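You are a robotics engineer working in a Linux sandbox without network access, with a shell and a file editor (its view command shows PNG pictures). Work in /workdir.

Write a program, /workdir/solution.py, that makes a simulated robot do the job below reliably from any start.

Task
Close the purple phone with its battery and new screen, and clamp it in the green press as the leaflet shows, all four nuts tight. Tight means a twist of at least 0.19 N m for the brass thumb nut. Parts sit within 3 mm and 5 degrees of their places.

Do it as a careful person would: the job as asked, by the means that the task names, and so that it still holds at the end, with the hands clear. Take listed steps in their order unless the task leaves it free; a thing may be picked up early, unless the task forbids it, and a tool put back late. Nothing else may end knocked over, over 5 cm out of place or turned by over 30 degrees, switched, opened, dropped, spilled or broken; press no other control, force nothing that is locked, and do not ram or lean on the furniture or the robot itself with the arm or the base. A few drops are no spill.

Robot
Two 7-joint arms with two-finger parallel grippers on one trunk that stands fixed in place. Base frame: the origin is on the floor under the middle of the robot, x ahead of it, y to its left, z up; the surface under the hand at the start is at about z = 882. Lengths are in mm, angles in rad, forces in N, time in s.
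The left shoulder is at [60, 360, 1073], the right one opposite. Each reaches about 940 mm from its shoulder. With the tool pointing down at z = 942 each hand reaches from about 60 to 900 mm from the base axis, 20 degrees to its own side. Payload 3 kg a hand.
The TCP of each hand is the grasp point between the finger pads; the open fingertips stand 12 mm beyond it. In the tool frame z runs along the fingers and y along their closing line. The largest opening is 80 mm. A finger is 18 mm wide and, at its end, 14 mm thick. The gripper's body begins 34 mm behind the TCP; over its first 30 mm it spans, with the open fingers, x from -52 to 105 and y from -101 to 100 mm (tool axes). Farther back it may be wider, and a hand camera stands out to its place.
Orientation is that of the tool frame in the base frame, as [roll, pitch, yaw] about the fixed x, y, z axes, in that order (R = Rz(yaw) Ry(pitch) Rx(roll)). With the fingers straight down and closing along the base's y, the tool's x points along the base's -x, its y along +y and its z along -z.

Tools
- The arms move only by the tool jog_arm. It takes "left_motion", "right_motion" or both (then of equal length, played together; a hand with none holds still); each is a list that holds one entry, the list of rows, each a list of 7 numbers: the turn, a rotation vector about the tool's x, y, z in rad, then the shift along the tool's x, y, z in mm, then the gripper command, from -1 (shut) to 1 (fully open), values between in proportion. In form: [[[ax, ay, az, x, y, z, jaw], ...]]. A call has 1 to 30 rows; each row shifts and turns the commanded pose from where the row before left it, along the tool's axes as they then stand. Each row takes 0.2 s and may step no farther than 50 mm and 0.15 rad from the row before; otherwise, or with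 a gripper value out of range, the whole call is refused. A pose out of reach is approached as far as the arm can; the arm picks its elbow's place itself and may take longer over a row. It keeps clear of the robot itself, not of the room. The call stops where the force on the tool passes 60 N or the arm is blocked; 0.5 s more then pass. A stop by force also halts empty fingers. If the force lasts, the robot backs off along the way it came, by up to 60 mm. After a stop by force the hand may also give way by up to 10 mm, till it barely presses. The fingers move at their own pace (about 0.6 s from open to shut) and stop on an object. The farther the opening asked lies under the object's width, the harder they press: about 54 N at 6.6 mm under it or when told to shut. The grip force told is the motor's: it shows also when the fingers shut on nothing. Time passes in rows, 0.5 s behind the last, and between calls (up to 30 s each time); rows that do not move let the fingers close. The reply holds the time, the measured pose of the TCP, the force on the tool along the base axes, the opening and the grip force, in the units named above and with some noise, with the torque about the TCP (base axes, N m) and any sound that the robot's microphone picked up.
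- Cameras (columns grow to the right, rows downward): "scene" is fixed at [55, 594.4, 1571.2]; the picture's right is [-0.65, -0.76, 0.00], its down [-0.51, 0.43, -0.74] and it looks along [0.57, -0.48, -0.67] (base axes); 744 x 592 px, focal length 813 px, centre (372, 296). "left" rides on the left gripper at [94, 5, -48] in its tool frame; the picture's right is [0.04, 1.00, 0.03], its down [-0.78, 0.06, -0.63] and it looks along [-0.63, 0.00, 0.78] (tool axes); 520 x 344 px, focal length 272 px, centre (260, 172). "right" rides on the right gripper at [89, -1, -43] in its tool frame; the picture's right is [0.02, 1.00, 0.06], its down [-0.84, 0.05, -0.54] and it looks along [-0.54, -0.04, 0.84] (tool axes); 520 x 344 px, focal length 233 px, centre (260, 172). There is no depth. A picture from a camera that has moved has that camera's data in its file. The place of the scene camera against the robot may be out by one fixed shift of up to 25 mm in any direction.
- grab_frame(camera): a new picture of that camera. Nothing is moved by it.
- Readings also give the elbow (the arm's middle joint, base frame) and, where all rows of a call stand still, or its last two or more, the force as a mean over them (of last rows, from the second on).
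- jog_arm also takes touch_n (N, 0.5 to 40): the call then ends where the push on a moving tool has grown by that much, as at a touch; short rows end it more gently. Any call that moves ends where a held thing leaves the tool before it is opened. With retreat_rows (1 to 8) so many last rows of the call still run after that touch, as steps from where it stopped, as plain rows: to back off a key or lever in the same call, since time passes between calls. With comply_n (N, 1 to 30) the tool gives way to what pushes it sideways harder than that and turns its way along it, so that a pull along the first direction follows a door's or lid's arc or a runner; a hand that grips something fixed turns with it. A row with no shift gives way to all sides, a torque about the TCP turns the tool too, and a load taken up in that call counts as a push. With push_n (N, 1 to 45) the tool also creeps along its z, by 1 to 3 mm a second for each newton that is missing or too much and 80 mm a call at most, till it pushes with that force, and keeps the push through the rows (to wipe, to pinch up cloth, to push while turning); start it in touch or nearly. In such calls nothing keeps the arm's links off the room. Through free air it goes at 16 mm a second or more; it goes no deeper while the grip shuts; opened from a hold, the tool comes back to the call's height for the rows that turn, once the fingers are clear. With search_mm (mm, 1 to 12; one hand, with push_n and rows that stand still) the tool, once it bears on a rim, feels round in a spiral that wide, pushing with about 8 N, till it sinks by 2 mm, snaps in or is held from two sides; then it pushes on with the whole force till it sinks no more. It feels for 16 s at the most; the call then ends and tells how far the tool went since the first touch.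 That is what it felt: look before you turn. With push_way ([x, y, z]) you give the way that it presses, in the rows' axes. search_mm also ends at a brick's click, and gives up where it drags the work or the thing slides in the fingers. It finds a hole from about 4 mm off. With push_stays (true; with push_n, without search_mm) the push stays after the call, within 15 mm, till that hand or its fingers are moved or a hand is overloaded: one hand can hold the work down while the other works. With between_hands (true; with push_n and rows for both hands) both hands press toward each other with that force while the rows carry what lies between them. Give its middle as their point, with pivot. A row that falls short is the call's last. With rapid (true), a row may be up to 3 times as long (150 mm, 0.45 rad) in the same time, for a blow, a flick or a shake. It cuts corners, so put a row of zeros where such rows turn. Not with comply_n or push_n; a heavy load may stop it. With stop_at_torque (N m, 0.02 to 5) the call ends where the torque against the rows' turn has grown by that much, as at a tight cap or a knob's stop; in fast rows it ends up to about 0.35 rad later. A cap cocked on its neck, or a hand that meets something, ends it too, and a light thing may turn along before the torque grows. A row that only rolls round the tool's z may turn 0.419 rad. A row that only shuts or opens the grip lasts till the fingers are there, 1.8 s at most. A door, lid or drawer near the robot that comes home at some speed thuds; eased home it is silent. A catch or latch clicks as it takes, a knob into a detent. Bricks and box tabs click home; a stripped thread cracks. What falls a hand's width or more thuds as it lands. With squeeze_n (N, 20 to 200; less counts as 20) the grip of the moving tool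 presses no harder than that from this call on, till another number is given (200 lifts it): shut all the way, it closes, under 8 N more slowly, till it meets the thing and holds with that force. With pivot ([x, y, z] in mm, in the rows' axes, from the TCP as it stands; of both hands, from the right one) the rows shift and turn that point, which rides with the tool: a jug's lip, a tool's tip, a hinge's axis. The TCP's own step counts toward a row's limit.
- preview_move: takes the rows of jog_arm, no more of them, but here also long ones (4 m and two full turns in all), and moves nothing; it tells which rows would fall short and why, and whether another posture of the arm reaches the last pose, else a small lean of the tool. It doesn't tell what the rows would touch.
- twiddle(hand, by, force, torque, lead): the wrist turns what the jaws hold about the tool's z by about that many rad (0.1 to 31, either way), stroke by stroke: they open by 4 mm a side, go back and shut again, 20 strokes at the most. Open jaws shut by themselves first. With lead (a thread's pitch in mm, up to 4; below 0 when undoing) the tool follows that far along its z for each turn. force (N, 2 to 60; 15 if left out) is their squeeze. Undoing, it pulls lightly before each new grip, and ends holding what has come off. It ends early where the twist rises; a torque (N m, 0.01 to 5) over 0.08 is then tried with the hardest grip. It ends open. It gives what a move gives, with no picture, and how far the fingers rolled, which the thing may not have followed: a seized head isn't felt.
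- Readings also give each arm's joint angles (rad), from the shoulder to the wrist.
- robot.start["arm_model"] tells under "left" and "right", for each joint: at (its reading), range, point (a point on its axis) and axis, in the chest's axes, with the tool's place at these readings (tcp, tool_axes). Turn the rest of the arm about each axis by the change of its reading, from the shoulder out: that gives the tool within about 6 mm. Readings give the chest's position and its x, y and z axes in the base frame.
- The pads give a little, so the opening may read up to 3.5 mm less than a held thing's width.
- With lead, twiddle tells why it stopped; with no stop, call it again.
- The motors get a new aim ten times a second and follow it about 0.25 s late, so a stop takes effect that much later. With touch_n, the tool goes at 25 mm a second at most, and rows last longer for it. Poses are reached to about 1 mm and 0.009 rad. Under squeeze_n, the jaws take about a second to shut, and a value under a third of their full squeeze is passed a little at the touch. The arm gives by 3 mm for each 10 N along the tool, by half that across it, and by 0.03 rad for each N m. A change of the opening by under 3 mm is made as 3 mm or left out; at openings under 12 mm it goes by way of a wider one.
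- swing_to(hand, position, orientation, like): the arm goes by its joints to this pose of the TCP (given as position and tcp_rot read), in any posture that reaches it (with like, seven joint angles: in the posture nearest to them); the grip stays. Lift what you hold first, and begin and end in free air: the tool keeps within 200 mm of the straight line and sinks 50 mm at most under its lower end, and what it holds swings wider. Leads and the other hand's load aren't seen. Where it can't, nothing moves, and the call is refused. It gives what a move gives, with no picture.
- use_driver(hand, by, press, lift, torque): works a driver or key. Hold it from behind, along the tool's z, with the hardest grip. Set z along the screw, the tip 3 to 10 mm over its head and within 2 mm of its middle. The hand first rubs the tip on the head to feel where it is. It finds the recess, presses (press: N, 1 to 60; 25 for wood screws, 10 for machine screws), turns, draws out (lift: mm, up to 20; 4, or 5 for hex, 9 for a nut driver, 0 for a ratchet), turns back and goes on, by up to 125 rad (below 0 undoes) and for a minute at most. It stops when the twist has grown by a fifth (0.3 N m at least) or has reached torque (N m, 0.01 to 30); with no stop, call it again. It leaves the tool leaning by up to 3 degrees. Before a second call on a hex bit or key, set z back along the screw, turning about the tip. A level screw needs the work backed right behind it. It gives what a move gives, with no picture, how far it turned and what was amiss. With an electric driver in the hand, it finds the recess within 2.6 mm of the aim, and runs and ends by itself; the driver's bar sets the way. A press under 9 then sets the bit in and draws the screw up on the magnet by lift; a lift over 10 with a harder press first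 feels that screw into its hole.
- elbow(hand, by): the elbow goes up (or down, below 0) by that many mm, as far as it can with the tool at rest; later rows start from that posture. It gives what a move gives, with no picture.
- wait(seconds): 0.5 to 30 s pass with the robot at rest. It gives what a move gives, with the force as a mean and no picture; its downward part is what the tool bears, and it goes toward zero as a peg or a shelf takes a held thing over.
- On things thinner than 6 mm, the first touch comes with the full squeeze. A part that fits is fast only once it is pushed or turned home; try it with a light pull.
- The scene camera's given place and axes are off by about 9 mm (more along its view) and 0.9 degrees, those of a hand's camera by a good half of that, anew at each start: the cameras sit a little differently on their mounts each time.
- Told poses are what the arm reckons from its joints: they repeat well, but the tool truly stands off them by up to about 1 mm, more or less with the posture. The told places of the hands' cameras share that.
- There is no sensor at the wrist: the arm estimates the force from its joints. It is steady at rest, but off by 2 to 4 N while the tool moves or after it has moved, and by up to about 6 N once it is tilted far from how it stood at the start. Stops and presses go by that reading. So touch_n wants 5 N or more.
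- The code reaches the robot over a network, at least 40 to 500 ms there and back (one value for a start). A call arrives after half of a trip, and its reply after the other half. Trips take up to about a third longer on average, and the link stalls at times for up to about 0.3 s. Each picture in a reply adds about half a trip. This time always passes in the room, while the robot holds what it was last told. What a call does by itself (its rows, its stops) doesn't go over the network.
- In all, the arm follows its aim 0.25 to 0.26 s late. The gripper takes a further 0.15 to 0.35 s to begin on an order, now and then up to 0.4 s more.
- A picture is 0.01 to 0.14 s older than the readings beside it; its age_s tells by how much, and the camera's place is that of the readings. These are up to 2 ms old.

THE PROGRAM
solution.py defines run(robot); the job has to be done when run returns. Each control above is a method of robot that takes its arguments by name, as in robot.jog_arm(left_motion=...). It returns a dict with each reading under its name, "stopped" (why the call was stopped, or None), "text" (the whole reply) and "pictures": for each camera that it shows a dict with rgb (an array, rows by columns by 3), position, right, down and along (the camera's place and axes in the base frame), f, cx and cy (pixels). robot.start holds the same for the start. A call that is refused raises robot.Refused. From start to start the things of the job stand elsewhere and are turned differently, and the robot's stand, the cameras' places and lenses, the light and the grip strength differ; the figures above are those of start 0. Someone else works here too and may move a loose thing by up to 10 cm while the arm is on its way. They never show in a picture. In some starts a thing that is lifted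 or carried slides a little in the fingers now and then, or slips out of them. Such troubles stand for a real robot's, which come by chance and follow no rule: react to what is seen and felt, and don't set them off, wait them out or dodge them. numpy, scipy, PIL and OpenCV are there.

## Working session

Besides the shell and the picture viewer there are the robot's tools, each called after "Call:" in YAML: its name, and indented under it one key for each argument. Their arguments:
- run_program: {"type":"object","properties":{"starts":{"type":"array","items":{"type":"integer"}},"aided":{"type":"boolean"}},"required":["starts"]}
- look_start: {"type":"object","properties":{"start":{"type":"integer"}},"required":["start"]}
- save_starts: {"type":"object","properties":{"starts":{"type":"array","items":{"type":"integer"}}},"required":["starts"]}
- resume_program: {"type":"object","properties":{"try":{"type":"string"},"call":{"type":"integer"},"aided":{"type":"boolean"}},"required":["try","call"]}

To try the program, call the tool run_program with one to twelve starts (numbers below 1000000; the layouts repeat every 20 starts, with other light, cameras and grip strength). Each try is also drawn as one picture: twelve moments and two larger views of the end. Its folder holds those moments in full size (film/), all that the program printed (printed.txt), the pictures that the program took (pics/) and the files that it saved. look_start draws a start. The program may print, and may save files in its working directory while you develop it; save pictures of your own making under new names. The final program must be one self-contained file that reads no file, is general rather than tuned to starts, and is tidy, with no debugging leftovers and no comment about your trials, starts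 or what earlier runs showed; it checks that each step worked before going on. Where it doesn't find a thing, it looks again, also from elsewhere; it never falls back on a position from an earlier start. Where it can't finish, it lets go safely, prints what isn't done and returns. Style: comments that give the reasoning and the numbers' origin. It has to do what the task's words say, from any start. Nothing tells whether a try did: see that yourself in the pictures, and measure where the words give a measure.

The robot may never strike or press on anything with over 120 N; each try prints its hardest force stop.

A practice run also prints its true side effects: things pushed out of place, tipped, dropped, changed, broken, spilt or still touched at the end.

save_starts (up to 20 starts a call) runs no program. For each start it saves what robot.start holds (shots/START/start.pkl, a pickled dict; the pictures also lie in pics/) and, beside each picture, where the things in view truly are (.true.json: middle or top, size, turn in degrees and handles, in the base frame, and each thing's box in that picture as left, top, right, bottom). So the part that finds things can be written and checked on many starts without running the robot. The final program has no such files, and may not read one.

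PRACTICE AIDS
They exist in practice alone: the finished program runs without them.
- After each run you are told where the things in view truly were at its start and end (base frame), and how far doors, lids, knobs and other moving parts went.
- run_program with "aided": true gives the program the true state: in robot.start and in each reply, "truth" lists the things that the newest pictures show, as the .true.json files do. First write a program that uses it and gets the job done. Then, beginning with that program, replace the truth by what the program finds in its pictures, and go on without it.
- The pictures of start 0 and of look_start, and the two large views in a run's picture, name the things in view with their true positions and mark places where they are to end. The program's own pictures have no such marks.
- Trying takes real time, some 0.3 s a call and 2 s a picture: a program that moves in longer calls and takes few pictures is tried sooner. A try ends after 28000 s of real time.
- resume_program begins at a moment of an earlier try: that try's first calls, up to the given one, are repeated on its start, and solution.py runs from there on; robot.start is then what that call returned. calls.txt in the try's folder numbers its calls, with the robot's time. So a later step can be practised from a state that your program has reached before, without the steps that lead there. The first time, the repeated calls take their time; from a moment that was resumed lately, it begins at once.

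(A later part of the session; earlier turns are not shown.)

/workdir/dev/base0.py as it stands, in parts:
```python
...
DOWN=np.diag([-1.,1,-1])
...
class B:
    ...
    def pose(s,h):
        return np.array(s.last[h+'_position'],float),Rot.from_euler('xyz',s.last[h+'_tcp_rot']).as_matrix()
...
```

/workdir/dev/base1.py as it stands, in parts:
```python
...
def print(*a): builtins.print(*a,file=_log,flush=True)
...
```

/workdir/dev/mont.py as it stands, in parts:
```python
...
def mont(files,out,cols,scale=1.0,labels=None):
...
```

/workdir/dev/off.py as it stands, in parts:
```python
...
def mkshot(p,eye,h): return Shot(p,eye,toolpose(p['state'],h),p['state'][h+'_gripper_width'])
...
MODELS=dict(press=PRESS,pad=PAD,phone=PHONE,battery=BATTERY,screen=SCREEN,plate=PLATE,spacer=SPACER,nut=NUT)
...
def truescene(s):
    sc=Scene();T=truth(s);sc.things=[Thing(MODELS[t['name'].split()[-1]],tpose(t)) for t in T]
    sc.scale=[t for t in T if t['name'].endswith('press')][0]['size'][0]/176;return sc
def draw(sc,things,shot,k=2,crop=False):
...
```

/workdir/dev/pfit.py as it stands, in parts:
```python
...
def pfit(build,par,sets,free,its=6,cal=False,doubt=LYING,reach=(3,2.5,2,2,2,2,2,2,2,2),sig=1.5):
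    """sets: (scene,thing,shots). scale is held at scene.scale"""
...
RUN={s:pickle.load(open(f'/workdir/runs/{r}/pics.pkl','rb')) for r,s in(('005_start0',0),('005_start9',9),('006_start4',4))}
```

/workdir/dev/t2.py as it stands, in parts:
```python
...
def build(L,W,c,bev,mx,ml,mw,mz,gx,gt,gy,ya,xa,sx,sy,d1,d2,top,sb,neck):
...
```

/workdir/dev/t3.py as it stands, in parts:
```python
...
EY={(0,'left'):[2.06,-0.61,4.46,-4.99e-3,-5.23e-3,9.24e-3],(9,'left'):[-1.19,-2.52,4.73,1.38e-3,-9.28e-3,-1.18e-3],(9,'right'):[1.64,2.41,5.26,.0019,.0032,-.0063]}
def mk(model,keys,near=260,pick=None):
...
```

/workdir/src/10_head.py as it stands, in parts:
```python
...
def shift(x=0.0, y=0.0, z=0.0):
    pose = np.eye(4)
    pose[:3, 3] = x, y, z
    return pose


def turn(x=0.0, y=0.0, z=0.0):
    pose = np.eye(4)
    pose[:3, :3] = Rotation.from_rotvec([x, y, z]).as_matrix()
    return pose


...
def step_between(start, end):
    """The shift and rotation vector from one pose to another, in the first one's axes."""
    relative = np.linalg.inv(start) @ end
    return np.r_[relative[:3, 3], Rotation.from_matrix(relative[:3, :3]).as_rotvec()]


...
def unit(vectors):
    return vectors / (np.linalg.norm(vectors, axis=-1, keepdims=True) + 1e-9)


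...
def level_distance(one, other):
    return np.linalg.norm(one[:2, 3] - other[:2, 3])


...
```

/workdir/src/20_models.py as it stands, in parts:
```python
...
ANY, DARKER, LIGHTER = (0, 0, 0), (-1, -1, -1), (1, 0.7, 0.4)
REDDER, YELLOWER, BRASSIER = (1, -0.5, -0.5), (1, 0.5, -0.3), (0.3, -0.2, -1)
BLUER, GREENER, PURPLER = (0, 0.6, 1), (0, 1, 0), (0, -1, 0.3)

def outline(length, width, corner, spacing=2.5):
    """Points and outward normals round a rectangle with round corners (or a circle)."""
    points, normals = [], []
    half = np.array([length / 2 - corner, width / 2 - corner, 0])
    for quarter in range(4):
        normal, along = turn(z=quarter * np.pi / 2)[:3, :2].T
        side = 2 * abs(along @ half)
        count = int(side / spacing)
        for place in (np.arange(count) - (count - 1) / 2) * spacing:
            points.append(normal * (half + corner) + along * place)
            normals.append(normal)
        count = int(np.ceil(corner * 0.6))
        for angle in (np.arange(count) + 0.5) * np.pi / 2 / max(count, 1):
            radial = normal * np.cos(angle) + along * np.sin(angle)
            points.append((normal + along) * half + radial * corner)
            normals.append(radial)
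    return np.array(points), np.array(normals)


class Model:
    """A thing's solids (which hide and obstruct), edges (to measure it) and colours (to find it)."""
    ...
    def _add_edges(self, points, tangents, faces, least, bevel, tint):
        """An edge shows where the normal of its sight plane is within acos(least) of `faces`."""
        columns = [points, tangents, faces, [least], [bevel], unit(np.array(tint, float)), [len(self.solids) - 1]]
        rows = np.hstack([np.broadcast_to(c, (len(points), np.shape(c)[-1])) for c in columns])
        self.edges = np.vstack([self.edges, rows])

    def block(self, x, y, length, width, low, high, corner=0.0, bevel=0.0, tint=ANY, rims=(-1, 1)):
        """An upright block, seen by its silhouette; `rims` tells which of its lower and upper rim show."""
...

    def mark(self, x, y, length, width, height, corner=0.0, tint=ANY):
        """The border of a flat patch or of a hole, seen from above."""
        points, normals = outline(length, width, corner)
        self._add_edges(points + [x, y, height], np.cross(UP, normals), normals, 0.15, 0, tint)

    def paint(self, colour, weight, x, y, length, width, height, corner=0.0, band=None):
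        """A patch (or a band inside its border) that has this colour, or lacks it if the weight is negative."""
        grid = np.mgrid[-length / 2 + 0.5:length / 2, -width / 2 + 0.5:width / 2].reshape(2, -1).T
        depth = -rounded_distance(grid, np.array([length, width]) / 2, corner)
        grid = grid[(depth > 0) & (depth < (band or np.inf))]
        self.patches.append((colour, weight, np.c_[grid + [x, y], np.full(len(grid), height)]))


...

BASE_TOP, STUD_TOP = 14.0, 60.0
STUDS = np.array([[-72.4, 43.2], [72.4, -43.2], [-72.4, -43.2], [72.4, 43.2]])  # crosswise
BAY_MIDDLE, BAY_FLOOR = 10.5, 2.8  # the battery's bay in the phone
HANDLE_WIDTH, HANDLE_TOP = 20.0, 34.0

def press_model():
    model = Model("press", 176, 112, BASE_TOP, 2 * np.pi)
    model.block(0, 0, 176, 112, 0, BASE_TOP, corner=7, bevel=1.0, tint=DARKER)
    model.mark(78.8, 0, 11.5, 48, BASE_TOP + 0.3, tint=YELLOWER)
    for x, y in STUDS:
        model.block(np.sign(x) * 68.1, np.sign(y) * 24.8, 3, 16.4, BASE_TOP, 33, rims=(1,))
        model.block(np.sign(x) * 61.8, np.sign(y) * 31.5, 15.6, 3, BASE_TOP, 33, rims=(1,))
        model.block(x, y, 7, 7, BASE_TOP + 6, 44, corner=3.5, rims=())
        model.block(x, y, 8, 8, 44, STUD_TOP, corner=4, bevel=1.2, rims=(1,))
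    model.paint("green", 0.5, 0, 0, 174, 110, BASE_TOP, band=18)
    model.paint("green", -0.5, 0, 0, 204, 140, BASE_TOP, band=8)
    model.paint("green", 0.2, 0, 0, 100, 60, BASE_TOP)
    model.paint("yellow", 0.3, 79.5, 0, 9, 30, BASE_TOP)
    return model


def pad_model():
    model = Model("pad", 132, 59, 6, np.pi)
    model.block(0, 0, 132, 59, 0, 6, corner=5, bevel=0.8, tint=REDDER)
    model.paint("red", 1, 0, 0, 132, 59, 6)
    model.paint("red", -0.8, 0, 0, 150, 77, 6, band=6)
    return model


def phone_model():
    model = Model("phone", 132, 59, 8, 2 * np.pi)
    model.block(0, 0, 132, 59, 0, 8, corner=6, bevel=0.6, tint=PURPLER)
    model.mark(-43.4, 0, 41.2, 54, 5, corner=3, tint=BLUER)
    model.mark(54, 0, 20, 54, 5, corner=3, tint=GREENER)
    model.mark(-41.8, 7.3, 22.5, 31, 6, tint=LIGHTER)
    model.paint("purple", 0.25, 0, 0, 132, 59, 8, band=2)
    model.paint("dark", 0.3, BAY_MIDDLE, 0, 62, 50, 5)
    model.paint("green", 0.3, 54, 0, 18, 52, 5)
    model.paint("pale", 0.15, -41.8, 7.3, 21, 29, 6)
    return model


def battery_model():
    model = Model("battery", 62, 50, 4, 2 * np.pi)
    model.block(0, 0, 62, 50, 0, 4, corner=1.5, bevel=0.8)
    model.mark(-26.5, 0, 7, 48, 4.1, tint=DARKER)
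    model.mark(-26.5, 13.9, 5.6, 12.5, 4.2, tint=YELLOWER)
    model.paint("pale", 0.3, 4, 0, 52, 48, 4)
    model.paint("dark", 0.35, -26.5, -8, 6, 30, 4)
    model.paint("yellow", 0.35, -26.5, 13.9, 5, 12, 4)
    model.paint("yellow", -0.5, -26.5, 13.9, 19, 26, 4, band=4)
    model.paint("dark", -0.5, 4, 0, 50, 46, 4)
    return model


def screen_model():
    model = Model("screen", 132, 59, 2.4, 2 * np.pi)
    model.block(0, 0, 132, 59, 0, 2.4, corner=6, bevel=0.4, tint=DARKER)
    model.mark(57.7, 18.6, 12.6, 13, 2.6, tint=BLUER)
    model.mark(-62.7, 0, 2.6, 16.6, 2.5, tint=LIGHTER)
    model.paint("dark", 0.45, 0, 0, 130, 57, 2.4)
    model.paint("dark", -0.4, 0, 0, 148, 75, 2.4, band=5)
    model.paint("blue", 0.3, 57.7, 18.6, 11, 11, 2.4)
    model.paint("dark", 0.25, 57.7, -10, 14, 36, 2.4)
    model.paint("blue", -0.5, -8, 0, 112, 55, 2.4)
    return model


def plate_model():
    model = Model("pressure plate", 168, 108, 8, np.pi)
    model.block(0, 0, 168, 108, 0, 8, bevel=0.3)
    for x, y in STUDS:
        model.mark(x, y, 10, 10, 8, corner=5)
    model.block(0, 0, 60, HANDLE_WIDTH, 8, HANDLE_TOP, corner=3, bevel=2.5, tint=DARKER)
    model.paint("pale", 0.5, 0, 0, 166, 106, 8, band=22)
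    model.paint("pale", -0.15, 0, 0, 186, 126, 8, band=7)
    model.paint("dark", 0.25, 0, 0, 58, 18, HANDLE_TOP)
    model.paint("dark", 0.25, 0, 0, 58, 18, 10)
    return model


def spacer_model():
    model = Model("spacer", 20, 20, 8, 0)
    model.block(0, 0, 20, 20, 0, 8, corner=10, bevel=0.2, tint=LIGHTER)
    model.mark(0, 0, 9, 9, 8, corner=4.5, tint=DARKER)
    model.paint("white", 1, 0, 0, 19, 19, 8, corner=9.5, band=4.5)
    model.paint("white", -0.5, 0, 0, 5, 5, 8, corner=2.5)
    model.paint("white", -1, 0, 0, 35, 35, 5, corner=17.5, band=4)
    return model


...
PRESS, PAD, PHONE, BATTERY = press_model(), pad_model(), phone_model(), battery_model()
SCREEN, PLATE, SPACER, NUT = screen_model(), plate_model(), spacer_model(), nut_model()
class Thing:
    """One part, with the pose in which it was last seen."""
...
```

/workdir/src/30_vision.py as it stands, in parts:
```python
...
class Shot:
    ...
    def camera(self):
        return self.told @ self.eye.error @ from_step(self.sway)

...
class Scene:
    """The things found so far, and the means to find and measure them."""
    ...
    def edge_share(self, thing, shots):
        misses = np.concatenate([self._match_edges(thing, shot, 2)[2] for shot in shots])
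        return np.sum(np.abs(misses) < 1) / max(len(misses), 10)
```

View /workdir/tmp/b.png

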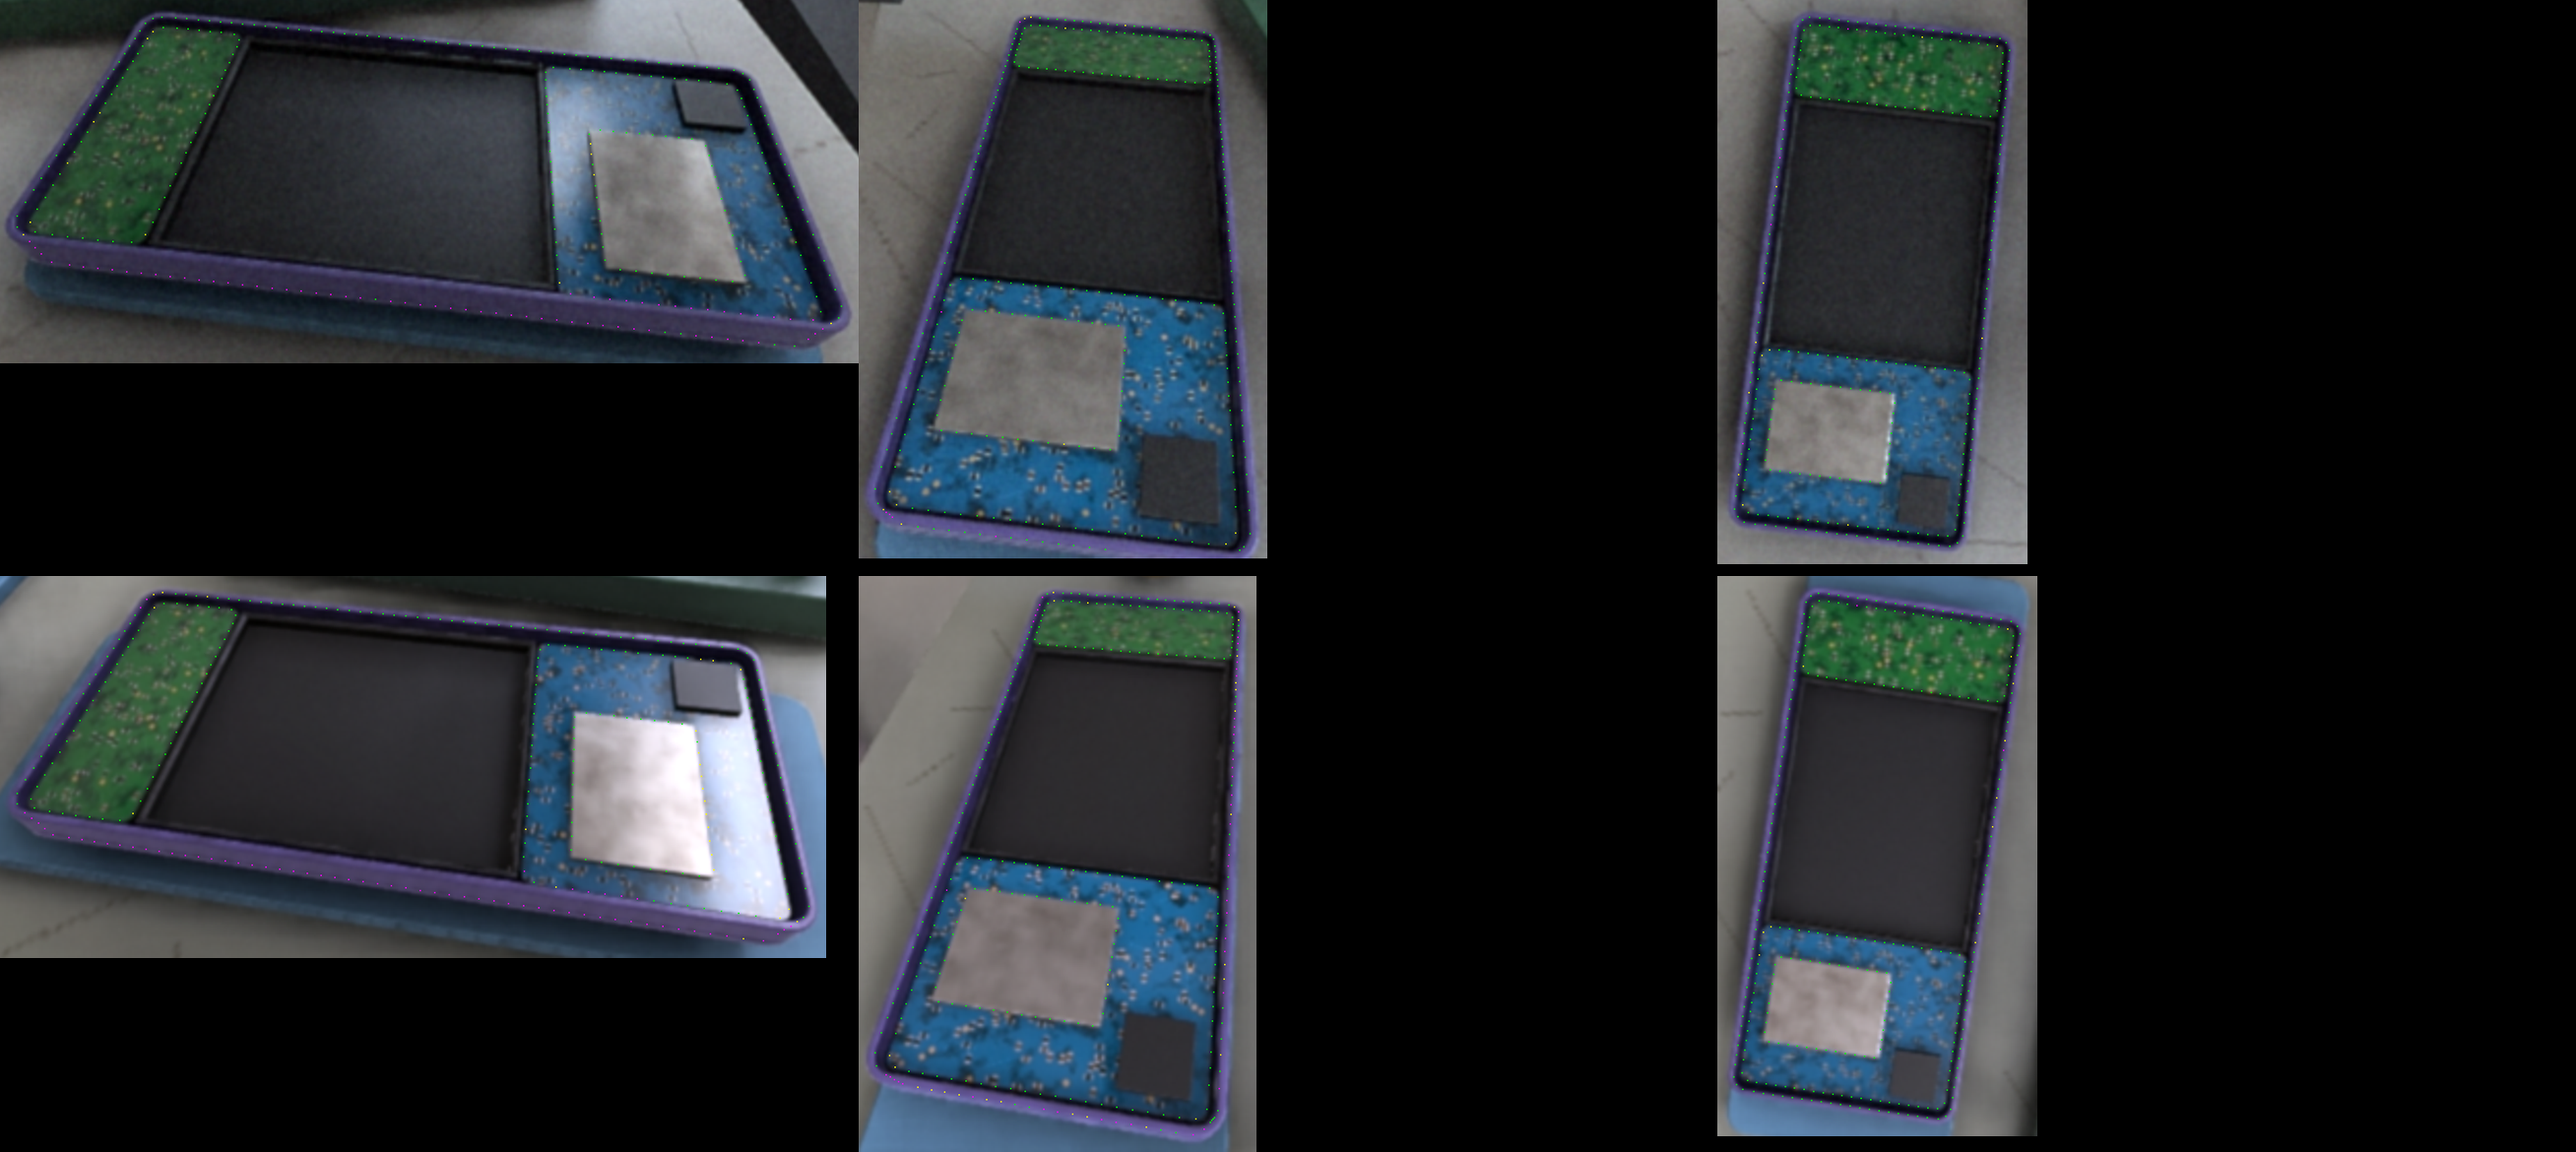

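```bash
cd /workdir && python - <<'E'
s=open('src/20_models.py').read()
s=s.replace('''    def mark(self, x, y, length, width, height, corner=0.0, tint=ANY):
        """The border of a flat patch or of a hole, seen from above."""
        points, normals = outline(length, width, corner)
        self._add_edges(points + [x, y, height], np.cross(UP, normals), normals, 0.15, 0, tint)
''','''    def mark(self, x, y, length, width, height, corner=0.0, tint=ANY, sunk=False):
        """The border of a flat patch or of a hole, seen from above; if it is sunk, only its far side shows."""
        points, normals = outline(length, width, corner)
        faces, least = (unit(normals + UP), 0.6) if sunk else (normals, 0.15)
        self._add_edges(points + [x, y, height], np.cross(UP, normals), faces, least, 0, tint)
''')
s=s.replace("(0, -1, 0.3)","(0.3, -1, 0.7)")
s=s.replace("STUDS = np.array([[-72.4, 43.2], [72.4, -43.2], [-72.4, -43.2], [72.4, 43.2]])","STUDS = np.array([[-72.0, 43.0], [72.0, -43.0], [-72.0, -43.0], [72.0, 43.0]])").replace("14.0, 60.0","14.0, 59.2")
a=s.index('    model.block(0, 0, 176, 112');b=s.index('    model.paint("green", 0.5')
s=s[:a]+'''    model.block(0, 0, 175.8, 111.5, 0, BASE_TOP, corner=6.2, bevel=1.0, tint=DARKER, rims=(1,))
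    model.mark(79.55, 0, 11.4, 48.4, 13.8, tint=YELLOWER)
    for x, y in STUDS:
        model.block(np.sign(x) * 68.54, np.sign(y) * 26.04, 4.24, 16.2, BASE_TOP, 33, tint=LIGHTER, rims=(-1,))
        model.block(np.sign(x) * 62.56, np.sign(y) * 32.02, 16.2, 4.24, BASE_TOP, 33, tint=LIGHTER, rims=(-1,))
        model.block(x, y, 7.45, 7.45, 26, 44, corner=3.72, rims=())
        model.block(x, y, 8, 8, 44, STUD_TOP, corner=4, bevel=1.2, rims=(1,))
'''+s[b:]
open('src/20_models.py','w').write(s)
E
cd dev; cat > t4.py <<'E'
from t3 import *
# eyes of start 4 from the press
for h,keys in(('right',['pad1_hover','pad1_down','pad1_after','bat_hover','bat_down','bat_after','screen_hover','screen_after','pad2_after']),('left',['phone_high','phone_over','phone_hover','phone_down','phone_after'])):
    sc=truescene(4);press=[t for t in sc.things if t.model is PRESS][0];eye=Eye();sc.things=[press]
    shots=[mkshot(RUN[4][k],eye,h) for k in keys];q=sc.fit(press,shots,LYING,calibrate=True);q=sc.fit(press,shots,LYING,calibrate=True);print(h,q,step_between(np.eye(4),eye.error)*[1,1,1,1e3,1e3,1e3],sc.scale,press.pose[:3,3],truescene(4).scale)
sc=truescene(0);press=[t for t in sc.things if t.model is PRESS][0];eye=Eye()
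shots=[mkshot(p,eye,'right') for k,p in RUN[0].items() if k.startswith('r_')];q=sc.fit(press,shots,LYING,calibrate=True);print(q,step_between(np.eye(4),eye.error)*[1,1,1,1e3,1e3,1e3],sc.scale,press.pose[:3,3])
EY[0,'right']=step_between(np.eye(4),eye.error)
ims=[]
def go(model,build,par,keys,fixed=(),**k):
    print('==',model.name);sets=mk(model,keys,**k)
    for sc,th,shots in sets: th.model=build(**par);th.z0=th.pose[2,3];sc.fit(th,shots,LYING,NARROW)
    sets=[x for x in sets if x[0].edge_share(x[1],x[2])>.45];print([x[1].z0 for x in sets],[len(x[2]) for x in sets])
    pfit(build,par,sets[:5],[k for k in par if k not in fixed],its=7)
    for sc,th,shots in (sets[0],sets[-1]):
        im=draw(sc,[th],min(shots,key=lambda x:np.linalg.norm(x.camera[:3,3]-th.pose[:3,3])),3,True);im.thumbnail((380,380));ims.append(im)
def phone(L,W,c,bev,iL,iW,ic,bx,bl,bw,bz,gx,gl,gw,gz,sx,sy,sl,sw,sz,lo):
    m=Model('phone',132,59,8,2*np.pi)
    m.block(0,0,L,W,lo,8,corner=c,bevel=bev,tint=PURPLER);m.mark(0,0,iL,iW,8,corner=ic,tint=DARKER,sunk=True)
    m.mark(bx,0,bl,bw,bz,corner=2,tint=BLUER,sunk=True);m.mark(gx,0,gl,gw,gz,corner=2,tint=GREENER,sunk=True);m.mark(sx,sy,sl,sw,sz,tint=LIGHTER);return m
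go(PHONE,phone,dict(L=132.1,W=59.1,lo=.01,c=5.21,bev=.61,iL=129.7,iW=56.4,ic=4,bx=-43,bl=40.8,bw=53.7,bz=4.9,gx=53.7,gl=19.7,gw=53.7,gz=5.8,sx=-41,sy=7,sl=22.1,sw=30.3,sz=6.2),('phone','press'))
def pad(L,W,H,c,bev):
    m=Model('pad',132,59,6,np.pi);m.block(0,0,L,W,0,H,corner=c,bevel=bev,tint=REDDER);return m
go(PAD,pad,dict(L=132.1,W=59.1,H=6.01,c=5.1,bev=.81),('screen','bat'))
def screen(L,W,H,c,bev,tx,ty,tl,tw,tz,sx,sl,sw):
    m=Model('screen',132,59,6,np.pi);m.block(0,0,L,W,0,H,corner=c,bevel=bev,tint=DARKER);m.mark(tx,ty,tl,tw,H+tz,tint=BLUER);m.mark(sx,0,sl,sw,H+.1,tint=LIGHTER);return m
go(SCREEN,screen,dict(L=132.1,W=59.1,H=2.41,c=5.1,bev=.41,tx=57.7,ty=18.6,tl=12.6,tw=13,tz=.2,sx=-62.7,sl=2.6,sw=16.6),('screen','press'),('bev',))
def bat(L,W,H,c,bev,sx,sl,sw,cx,cy,cl,cw,cz):
    m=Model('battery',62,50,4,np.pi);m.block(0,0,L,W,0,H,corner=c,bevel=bev);m.mark(sx,0,sl,sw,H+.1,tint=DARKER);m.mark(cx,cy,cl,cw,H+cz,tint=YELLOWER);return m
go(BATTERY,bat,dict(L=62.1,W=50.1,H=4.01,c=1.51,bev=.81,sx=-26.5,sl=7,sw=48,cx=-26.5,cy=13.9,cl=5.6,cw=12.6,cz=.2),('bat',))
def plate(L,W,H,c,sx,sy,d,hl,hw,hc,hb,top):
    m=Model('plate',168,108,8,np.pi);m.block(0,0,L,W,0,H,corner=c,bevel=.3)
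    for x,y in np.sign(STUDS): m.mark(x*sx,y*sy,d,d,H,corner=d/2)
    m.block(0,0,hl,hw,H,top,corner=hc,bevel=hb,tint=DARKER);return m
go(PLATE,plate,dict(L=168.1,W=108.1,H=8.01,c=.2,sx=72,sy=43,d=10.1,hl=60.1,hw=20.1,hc=3.01,hb=2.51,top=34.02),('plate','bat','nut'))
def spacer(D,H,d,bev):
    m=Model('spacer',20,20,8,0);m.block(0,0,D,D,0,H,corner=D/2,bevel=bev,tint=LIGHTER);m.mark(0,0,d,d,H,corner=d/2,tint=DARKER);return m
go(SPACER,spacer,dict(D=20.1,H=8.01,d=9.01,bev=.2),('nut',),near=200)
def nut(D,H,d,bev):
    m=Model('nut',20,20,8,0);m.block(0,0,D,D,0,H,corner=D/2,bevel=bev,tint=BRASSIER);m.mark(0,0,d,d,H,corner=d/2,tint=DARKER);return m
go(NUT,nut,dict(D=27.4,H=14.01,d=8.21,bev=.2),('nut',),near=200)
mont(ims,'/workdir/tmp/b.png',4,1)
E
rm -f ../tmp/b.png; python t4.py
```

```text
right 0.7252989301447451 [ 0.23 -0.55  0.34  1.79 -5.33  0.83] 0.9453714233212731 [383.02 126.92 876.47] 0.9431818181818182
left 0.7706032285471538 [-1.32 -1.09 -0.87  4.88  1.17  4.66] 0.9440677037184441 [381.16 125.84 876.5 ] 0.9431818181818182
0.5908111988513999 [ -0.74  -0.55  15.73  16.01  -0.97 -12.11] 1.0026136264538503 [473.28 179.59 878.44]
== phone
[np.float64(894.0), np.float64(895.0)] [11, 11]
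n 7588 med 0.134 L=132.25(0.13) W=59.26(0.07) lo=0.88(0.14) c=5.39(0.13) bev=0.13(0.11) iL=129.25(0.11) iW=56.06(0.06) ic=3.66(0.15) bx=-43.04(0.04) bl=40.76(0.06) bw=53.66(0.08) bz=5.23(0.08) gx=53.83(0.06) gl=19.36(0.13) gw=53.68(0.11) gz=6.25(0.10) sx=-41.06(0.05) sy=7.01(0.04) sl=22.06(0.06) sw=30.27(0.07) sz=6.56(0.07)
  pose [432.41 293.74 893.82  -0.12  -0.03  -4.  ] share 0.94
  pose [492.91 227.46 893.91  -0.02   0.12 -10.39] share 0.96
== pad
[np.float64(893.0), np.float64(893.0), np.float64(895.0), np.float64(895.0)] [6, 2, 7, 3]
n 2519 med 0.11 L=132.35(0.18) W=59.29(0.13) H=6.24(0.71) c=4.85(0.22) bev=1.19(0.63)
  pose [ 436.91 -103.98  893.06    0.37    0.12  -15.61] share 0.99
  pose [ 574.08 -262.52  892.53   -0.1     0.16  -13.53] share 1.00
  pose [511.13 -36.3  894.61   0.7    0.3   14.06] share 0.99
  pose [ 726.18 -135.98  894.54    0.19    0.77    9.17] share 0.98
== screen
[np.float64(895.0), np.float64(893.0), np.float64(893.0), np.float64(895.0)] [3, 3, 6, 7]
n 2920 med 0.15 L=131.65(0.15) W=58.37(0.09) H=3.03(0.20) c=4.88(0.23) tx=58.05(0.10) ty=18.09(0.09) tl=12.44(0.14) tw=12.61(0.15) tz=-0.21(0.14) sx=-62.56(0.09) sl=2.42(0.11) sw=16.60(1.50)
  pose [491.04  44.05 893.88   0.22  -0.03  13.11] share 0.66
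  pose [458.74 -23.72 892.28   0.2   -0.03 -15.69] share 0.76
  pose [459.38 -23.34 893.09   0.23   0.14 -15.61] share 0.98
  pose [490.71  45.95 893.55  -0.58   0.19  13.89] share 0.88
== battery
[np.float64(893.0), np.float64(895.0)] [3, 3]
n 846 med 0.146 L=61.25(0.27) W=50.10(0.21) H=0.53(0.34) c=2.31(0.33) bev=0.83(0.31) sx=-26.86(0.11) sl=7.28(0.09) sw=47.73(0.39) cx=-26.93(0.14) cy=13.96(0.14) cl=5.58(0.17) cw=12.37(0.24) cz=0.31(0.20)
  pose [ 595.44 -170.19  895.82   -0.24   -0.22   -1.65] share 0.98
  pose [714.72 -51.07 898.87   0.64  -0.15 172.94] share 0.97
== pressure plate
[np.float64(895.0), np.float64(893.0), np.float64(893.0)] [3, 3, 3]
n 2598 med 0.095 L=168.35(0.38) W=108.37(0.25) H=7.34(0.18) c=1.28(0.25) sx=72.09(0.17) sy=43.12(0.11) d=9.50(0.08) hl=63.58(0.21) hw=19.77(0.12) hc=3.19(0.26) hb=3.55(0.21) top=33.69(0.20)
  pose [692.24 107.02 894.7   -0.07   0.09 137.32] share 0.99
  pose [ 641.35  -42.93  892.64   -0.01    0.12 -107.55] share 0.97
  pose [ 641.65  -43.14  893.12   -0.07    0.22 -107.37] share 1.00
== spacer
[np.float64(887.0), np.float64(887.0), np.float64(887.0), np.float64(886.0), np.float64(886.0), np.float64(886.0)] [2, 2, 3, 2, 2, 3]
n 408 med 0.103 D=20.36(0.14) H=7.99(0.21) d=8.59(0.13) bev=0.13(0.23)
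  pose [701.6  338.32 886.52   0.02   0.    58.09] share 0.92
  pose [707.08 299.38 886.78  -0.02   0.    23.38] share 0.85
  pose [643.74 335.02 886.72  -0.03   0.01  84.26] share 0.96
  pose [716.47 176.17 884.86  -0.03  -0.02 -49.83] share 0.86
  pose [612.15 108.54 884.99   0.02   0.01  28.83] share 0.78
== nut
[np.float64(887.0), np.float64(887.0), np.float64(887.0), np.float64(886.0), np.float64(886.0)] [3, 2, 3, 3, 3]
n 566 med 0.257 D=27.17(0.12) H=13.60(0.22) d=8.28(0.11) bev=0.15(0.21)
  pose [671.26 284.37 886.67  -0.04   0.01 141.64] share 0.80
  pose [677.13 232.51 886.7    0.05   0.02 -63.77] share 0.85
  pose [597.4  338.63 887.39  -0.09   0.05  94.76] share 0.68
  pose [687.73 139.81 884.76  -0.01   0.09 -65.29] share 0.77
  pose [619.82 149.12 885.77   0.1   -0.08   7.53] share 0.76
```

View /workdir/tmp/b.png

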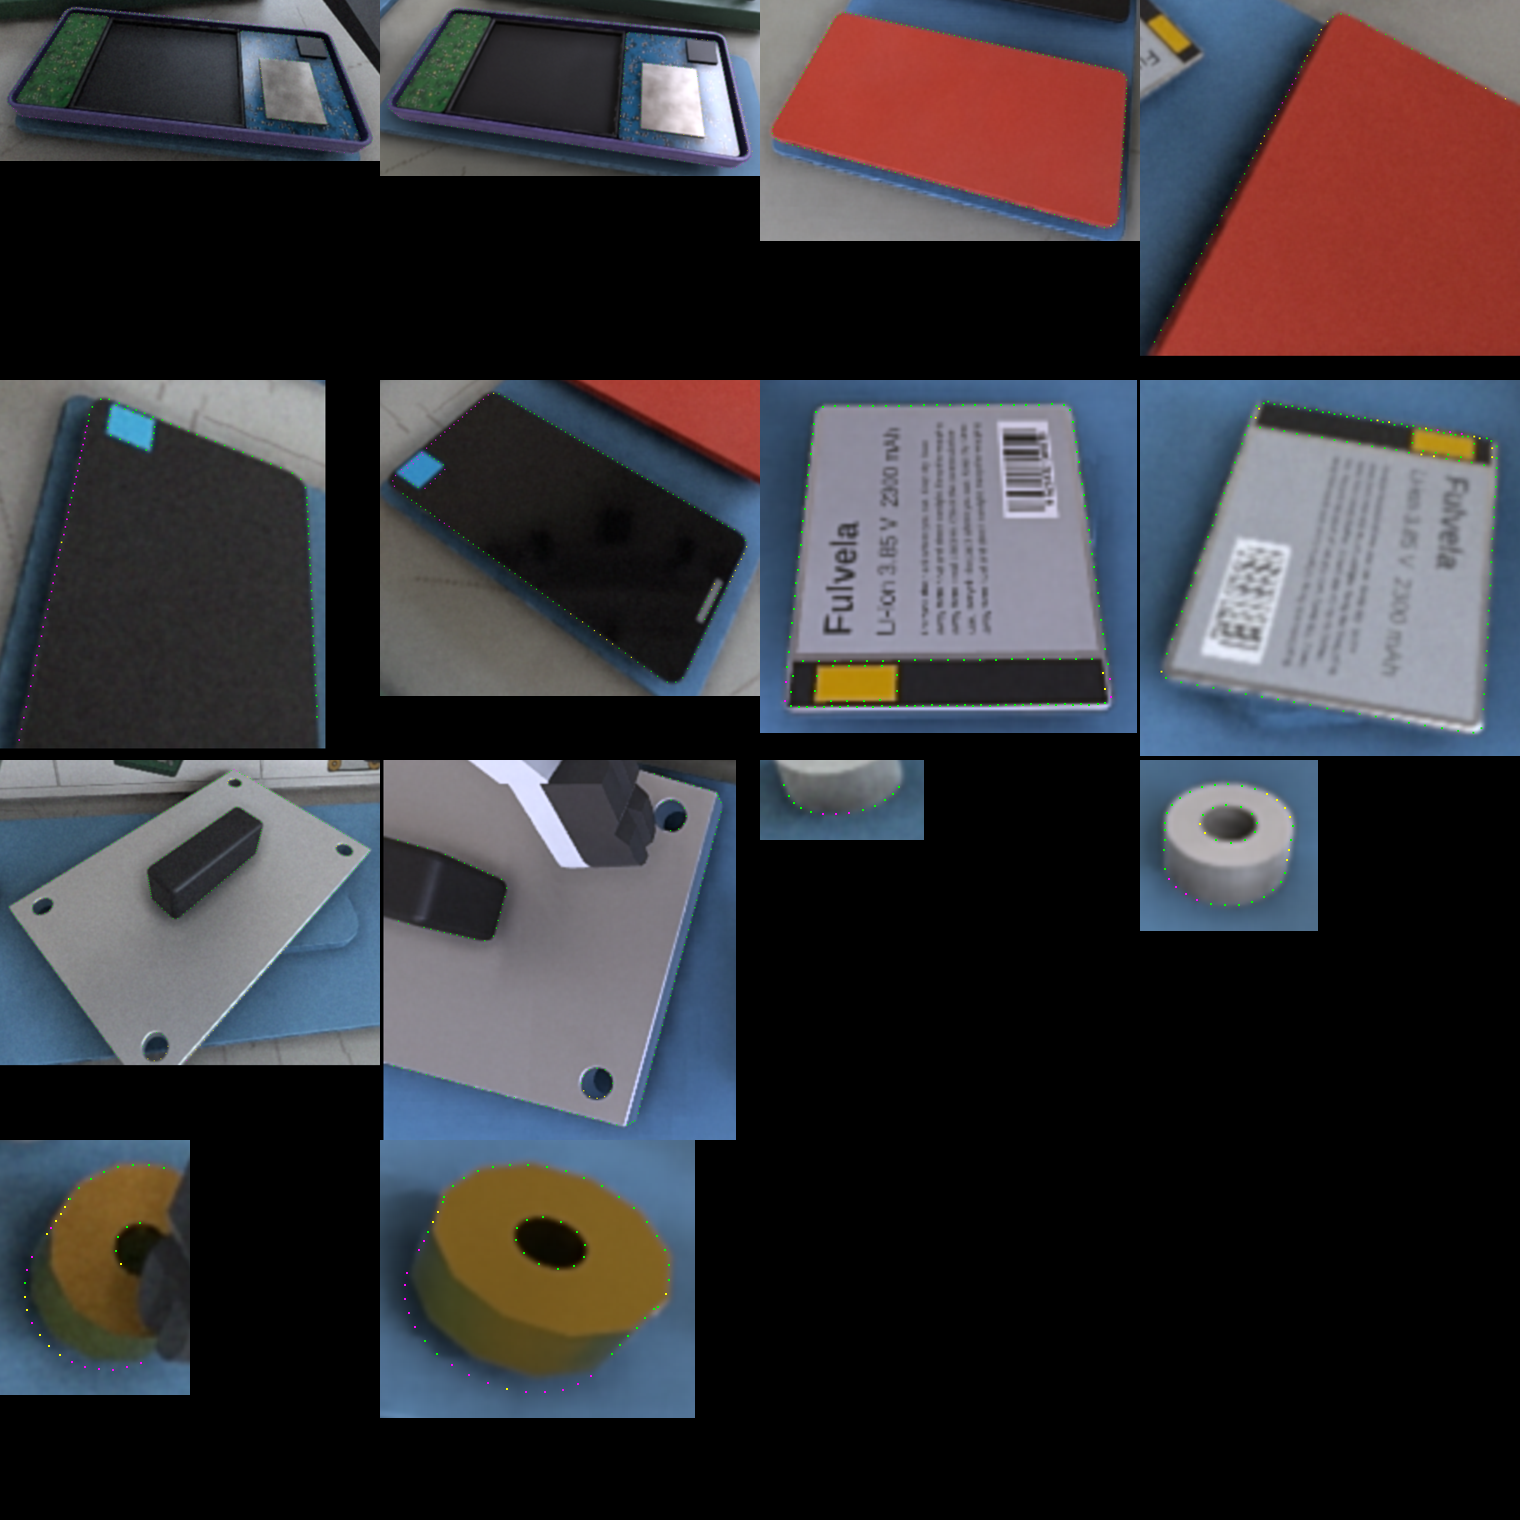

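```bash
cd /workdir && python - <<'E'
s=open('src/20_models.py').read()
def rep(a,b):
    global s
    assert a in s,a
    s=s.replace(a,b)
rep("(0.3, -0.2, -1)","(0.8, 0.1, -0.7)")
rep("model.block(0, 0, 132, 59, 0, 6, corner=5, bevel=0.8, tint=REDDER)","model.block(0, 0, 132.3, 59.2, 0, 6, corner=4.9, bevel=1.0, tint=REDDER)")
rep('''    model.block(0, 0, 132, 59, 0, 8, corner=6, bevel=0.6, tint=PURPLER)
    model.mark(-43.4, 0, 41.2, 54, 5, corner=3, tint=BLUER)
    model.mark(54, 0, 20, 54, 5, corner=3, tint=GREENER)
    model.mark(-41.8, 7.3, 22.5, 31, 6, tint=LIGHTER)
''','''    model.block(0, 0, 132.25, 59.25, 0.4, 7.6, corner=5.4, bevel=0.2, tint=PURPLER)
    model.mark(0, 0, 129.25, 56.05, 7.6, corner=3.7, tint=DARKER, sunk=True)  # inside of the rim
    model.mark(-43.05, 0, 40.75, 53.7, 4.8, corner=2, tint=BLUER, sunk=True)  # the two boards
    model.mark(53.85, 0, 19.35, 53.7, 5.8, corner=2, tint=GREENER, sunk=True)
    model.mark(-41.05, 7.0, 22.05, 30.25, 6.15, tint=LIGHTER)  # the shield on the blue board
''')
rep('Model("phone", 132, 59, 8,','Model("phone", 132, 59, 7.6,')
rep('''    model.block(0, 0, 62, 50, 0, 4, corner=1.5, bevel=0.8)
    model.mark(-26.5, 0, 7, 48, 4.1, tint=DARKER)
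    model.mark(-26.5, 13.9, 5.6, 12.5, 4.2, tint=YELLOWER)
''','''    model.block(0, 0, 62, 50, 0, 3.8, corner=2.3, rims=())  # its sides mirror the ground and do not show
    model.mark(0, 0, 61.25, 50.0, 3.6, corner=2.3)
    model.mark(-26.85, 0, 7.3, 47.7, 4.0, tint=DARKER)  # the black strip and the gold contact on it
    model.mark(-26.9, 13.95, 5.6, 12.4, 4.2, tint=YELLOWER)
''')
rep('''    model = Model("screen", 132, 59, 2.4, 2 * np.pi)
    model.block(0, 0, 132, 59, 0, 2.4, corner=6, bevel=0.4, tint=DARKER)
    model.mark(57.7, 18.6, 12.6, 13, 2.6, tint=BLUER)
    model.mark(-62.7, 0, 2.6, 16.6, 2.5, tint=LIGHTER)
''','''    model = Model("screen", 131.6, 58.4, 3, 2 * np.pi)
    model.block(0, 0, 131.65, 58.4, 0, 3, corner=4.9, bevel=0.4, tint=DARKER)
    model.mark(58.05, 18.1, 12.5, 12.6, 3, tint=BLUER)  # the tab
    model.mark(-62.55, 0, 2.5, 16.6, 3.1, tint=LIGHTER)  # the earpiece
''')
rep('''    model.block(0, 0, 168, 108, 0, 8, bevel=0.3)
    for x, y in STUDS:
        model.mark(x, y, 10, 10, 8, corner=5)
    model.block(0, 0, 60, HANDLE_WIDTH, 8, HANDLE_TOP, corner=3, bevel=2.5, tint=DARKER)
''','''    model.block(0, 0, 168.1, 108.2, 0.3, 7.7, corner=1.3, bevel=0.3)
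    for x, y in STUDS:
        model.mark(x, y, 9.5, 9.5, 7.7, corner=4.75)
    model.block(0, 0, 63.5, HANDLE_WIDTH, 7.7, HANDLE_TOP, corner=3.2, bevel=3.2, tint=DARKER)
''')
rep("HANDLE_WIDTH, HANDLE_TOP = 20.0, 34.0","HANDLE_WIDTH, HANDLE_TOP = 19.8, 34.0")
rep("model.block(0, 0, 20, 20, 0, 8, corner=10, bevel=0.2, tint=LIGHTER)","model.block(0, 0, 20.2, 20.2, 0, 8, corner=10.1, tint=LIGHTER)")
rep("model.mark(0, 0, 9, 9, 8, corner=4.5, tint=DARKER)","model.mark(0, 0, 8.7, 8.7, 8, corner=4.35, tint=DARKER)")
rep("count = int(np.ceil(corner * 0.6))","count = int(np.ceil(min(corner, 3 + 0.4 * corner)))")
open('src/20_models.py','w').write(s)
E
cd dev; sed -i "/^go(PHONE/d;/^go(PAD/d;/^go(SCREEN/d;/^go(BATTERY/d;/^go(PLATE/d;s/H=14.01,d=8.21/H=13.01,d=8.21/" t4.py; python t4.py | tail -8
cat > t5.py <<'E'
from pfit import *
P=RUN[4];ims=[];eyes={'left':Eye(),'right':Eye()}
mkshot(P['phone_high'],eyes['left'],'left');mkshot(P['pad1_high'],eyes['right'],'right')
for n,M,h in(('pad1',PAD,'right'),('phone',PHONE,'left'),('bat',BATTERY,'right'),('screen',SCREEN,'right'),('pad2',PAD,'right'),('plate',PLATE,'right'),('spacer0',SPACER,'left'),('nut0',NUT,'left'),('nut1',NUT,'left')):
    p=P[n+'_hover'];sh=mkshot(p,eyes[h],h);sc=Scene();sc.scale=.944
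    sc.things=[Thing(MODELS[t['name'].split()[-1]],shift(*t['centre'][:2],t['foot_top_z'][0])@turn(z=np.radians(t['yaw']))) for t in p['truth'] if 'yaw' in t and t['name'].split()[-1] in MODELS]
    c=[t for t in sc.things if t.model is M and level_distance(t.pose,sh.tool)<10]
    th=max(c,key=lambda t:t.pose[2,3]) if c else Thing(M,sh.tool@shift(z=14)@DOWN)
    if not c: sc.things.append(th)
    press=[t for t in sc.things if t.model is PRESS][0]
    q=sc.fit(th,[sh],np.array([6,3,4,.02,.1,.03]));q2=sc.fit(press,[sh],LYING,NARROW)
    print(n,round(q,2),step_between(sh.tool@DOWN,th.pose)*[1,1,1,57.3,57.3,57.3],round(q2,2),step_between(press.pose,th.pose)*[1,1,1,57.3,57.3,57.3])
    ims.append(draw(sc,[th,press],sh,2))
mont(ims,'/workdir/tmp/b.png',3,.6)
E
rm -f ../tmp/b.png; python t5.py
```

```text
== nut
[np.float64(887.0), np.float64(887.0), np.float64(887.0), np.float64(886.0), np.float64(886.0)] [3, 2, 3, 3, 3]
n 667 med 0.232 D=27.43(0.13) H=9.42(0.16) d=8.28(0.08) bev=0.12(0.20)
  pose [ 670.78  284.68  891.3    -0.07   -0.04 -142.03] share 0.97
  pose [676.96 232.53 891.01  -0.05  -0.03 -36.2 ] share 0.95
  pose [597.47 338.61 891.37  -0.09   0.03  81.32] share 0.92
  pose [687.58 140.07 888.87  -0.05  -0.01 -66.73] share 1.00
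  pose [619.79 149.06 889.82   0.04   0.08  21.39] share 0.91
pad1 1.0 [  2.27  -2.86 -10.27  -0.15  -0.6   -0.41] 0.27 [ 1.84 -2.17 42.42 -0.19 -0.66 -1.11]
phone 0.37 [  1.64  -1.51 -11.1   -1.75  -0.63  -2.2 ] 0.3 [ 3.23 -1.71 45.95 -1.77 -0.35 -2.65]
bat 0.35 [  1.84  -2.01 -13.87  -1.38   3.93   3.7 ] 0.29 [10.82 -1.03 45.6  -1.3   4.04  3.14]
screen 0.59 [-4.59 -1.26 -6.32  0.42 -0.81 -0.31] 0.27 [-4.64 -1.22 56.53  0.1  -1.18 -0.86]
pad2 1.0 [ 1.39 -2.86 -9.83 -0.05 -0.9  -0.24] 0.3 [ 1.   -2.08 58.2  -0.3  -0.93 -0.92]
plate 0.54 [   2.8    -1.31  -21.83   -0.69    4.25 -179.56] 0.7 [  1.25  -1.16  56.36   0.79  -4.74 178.79]
spacer0 0.33 [  4.62  -2.22 -16.54   2.38  17.15 -16.94] 0.43 [-62.8   38.13  60.53   2.37  16.98 -16.8 ]
nut0 0.2 [ -8.55   9.58 -12.33  -0.77  -2.12 -45.12] 0.46 [-81.31  49.75  68.33  -0.76  -2.04 -41.4 ]
nut1 0.09 [ -4.16   6.04 -13.6   -0.03  -0.36 142.11] 0.72 [ 65.94 -32.79  66.     0.01   0.   141.29]
```

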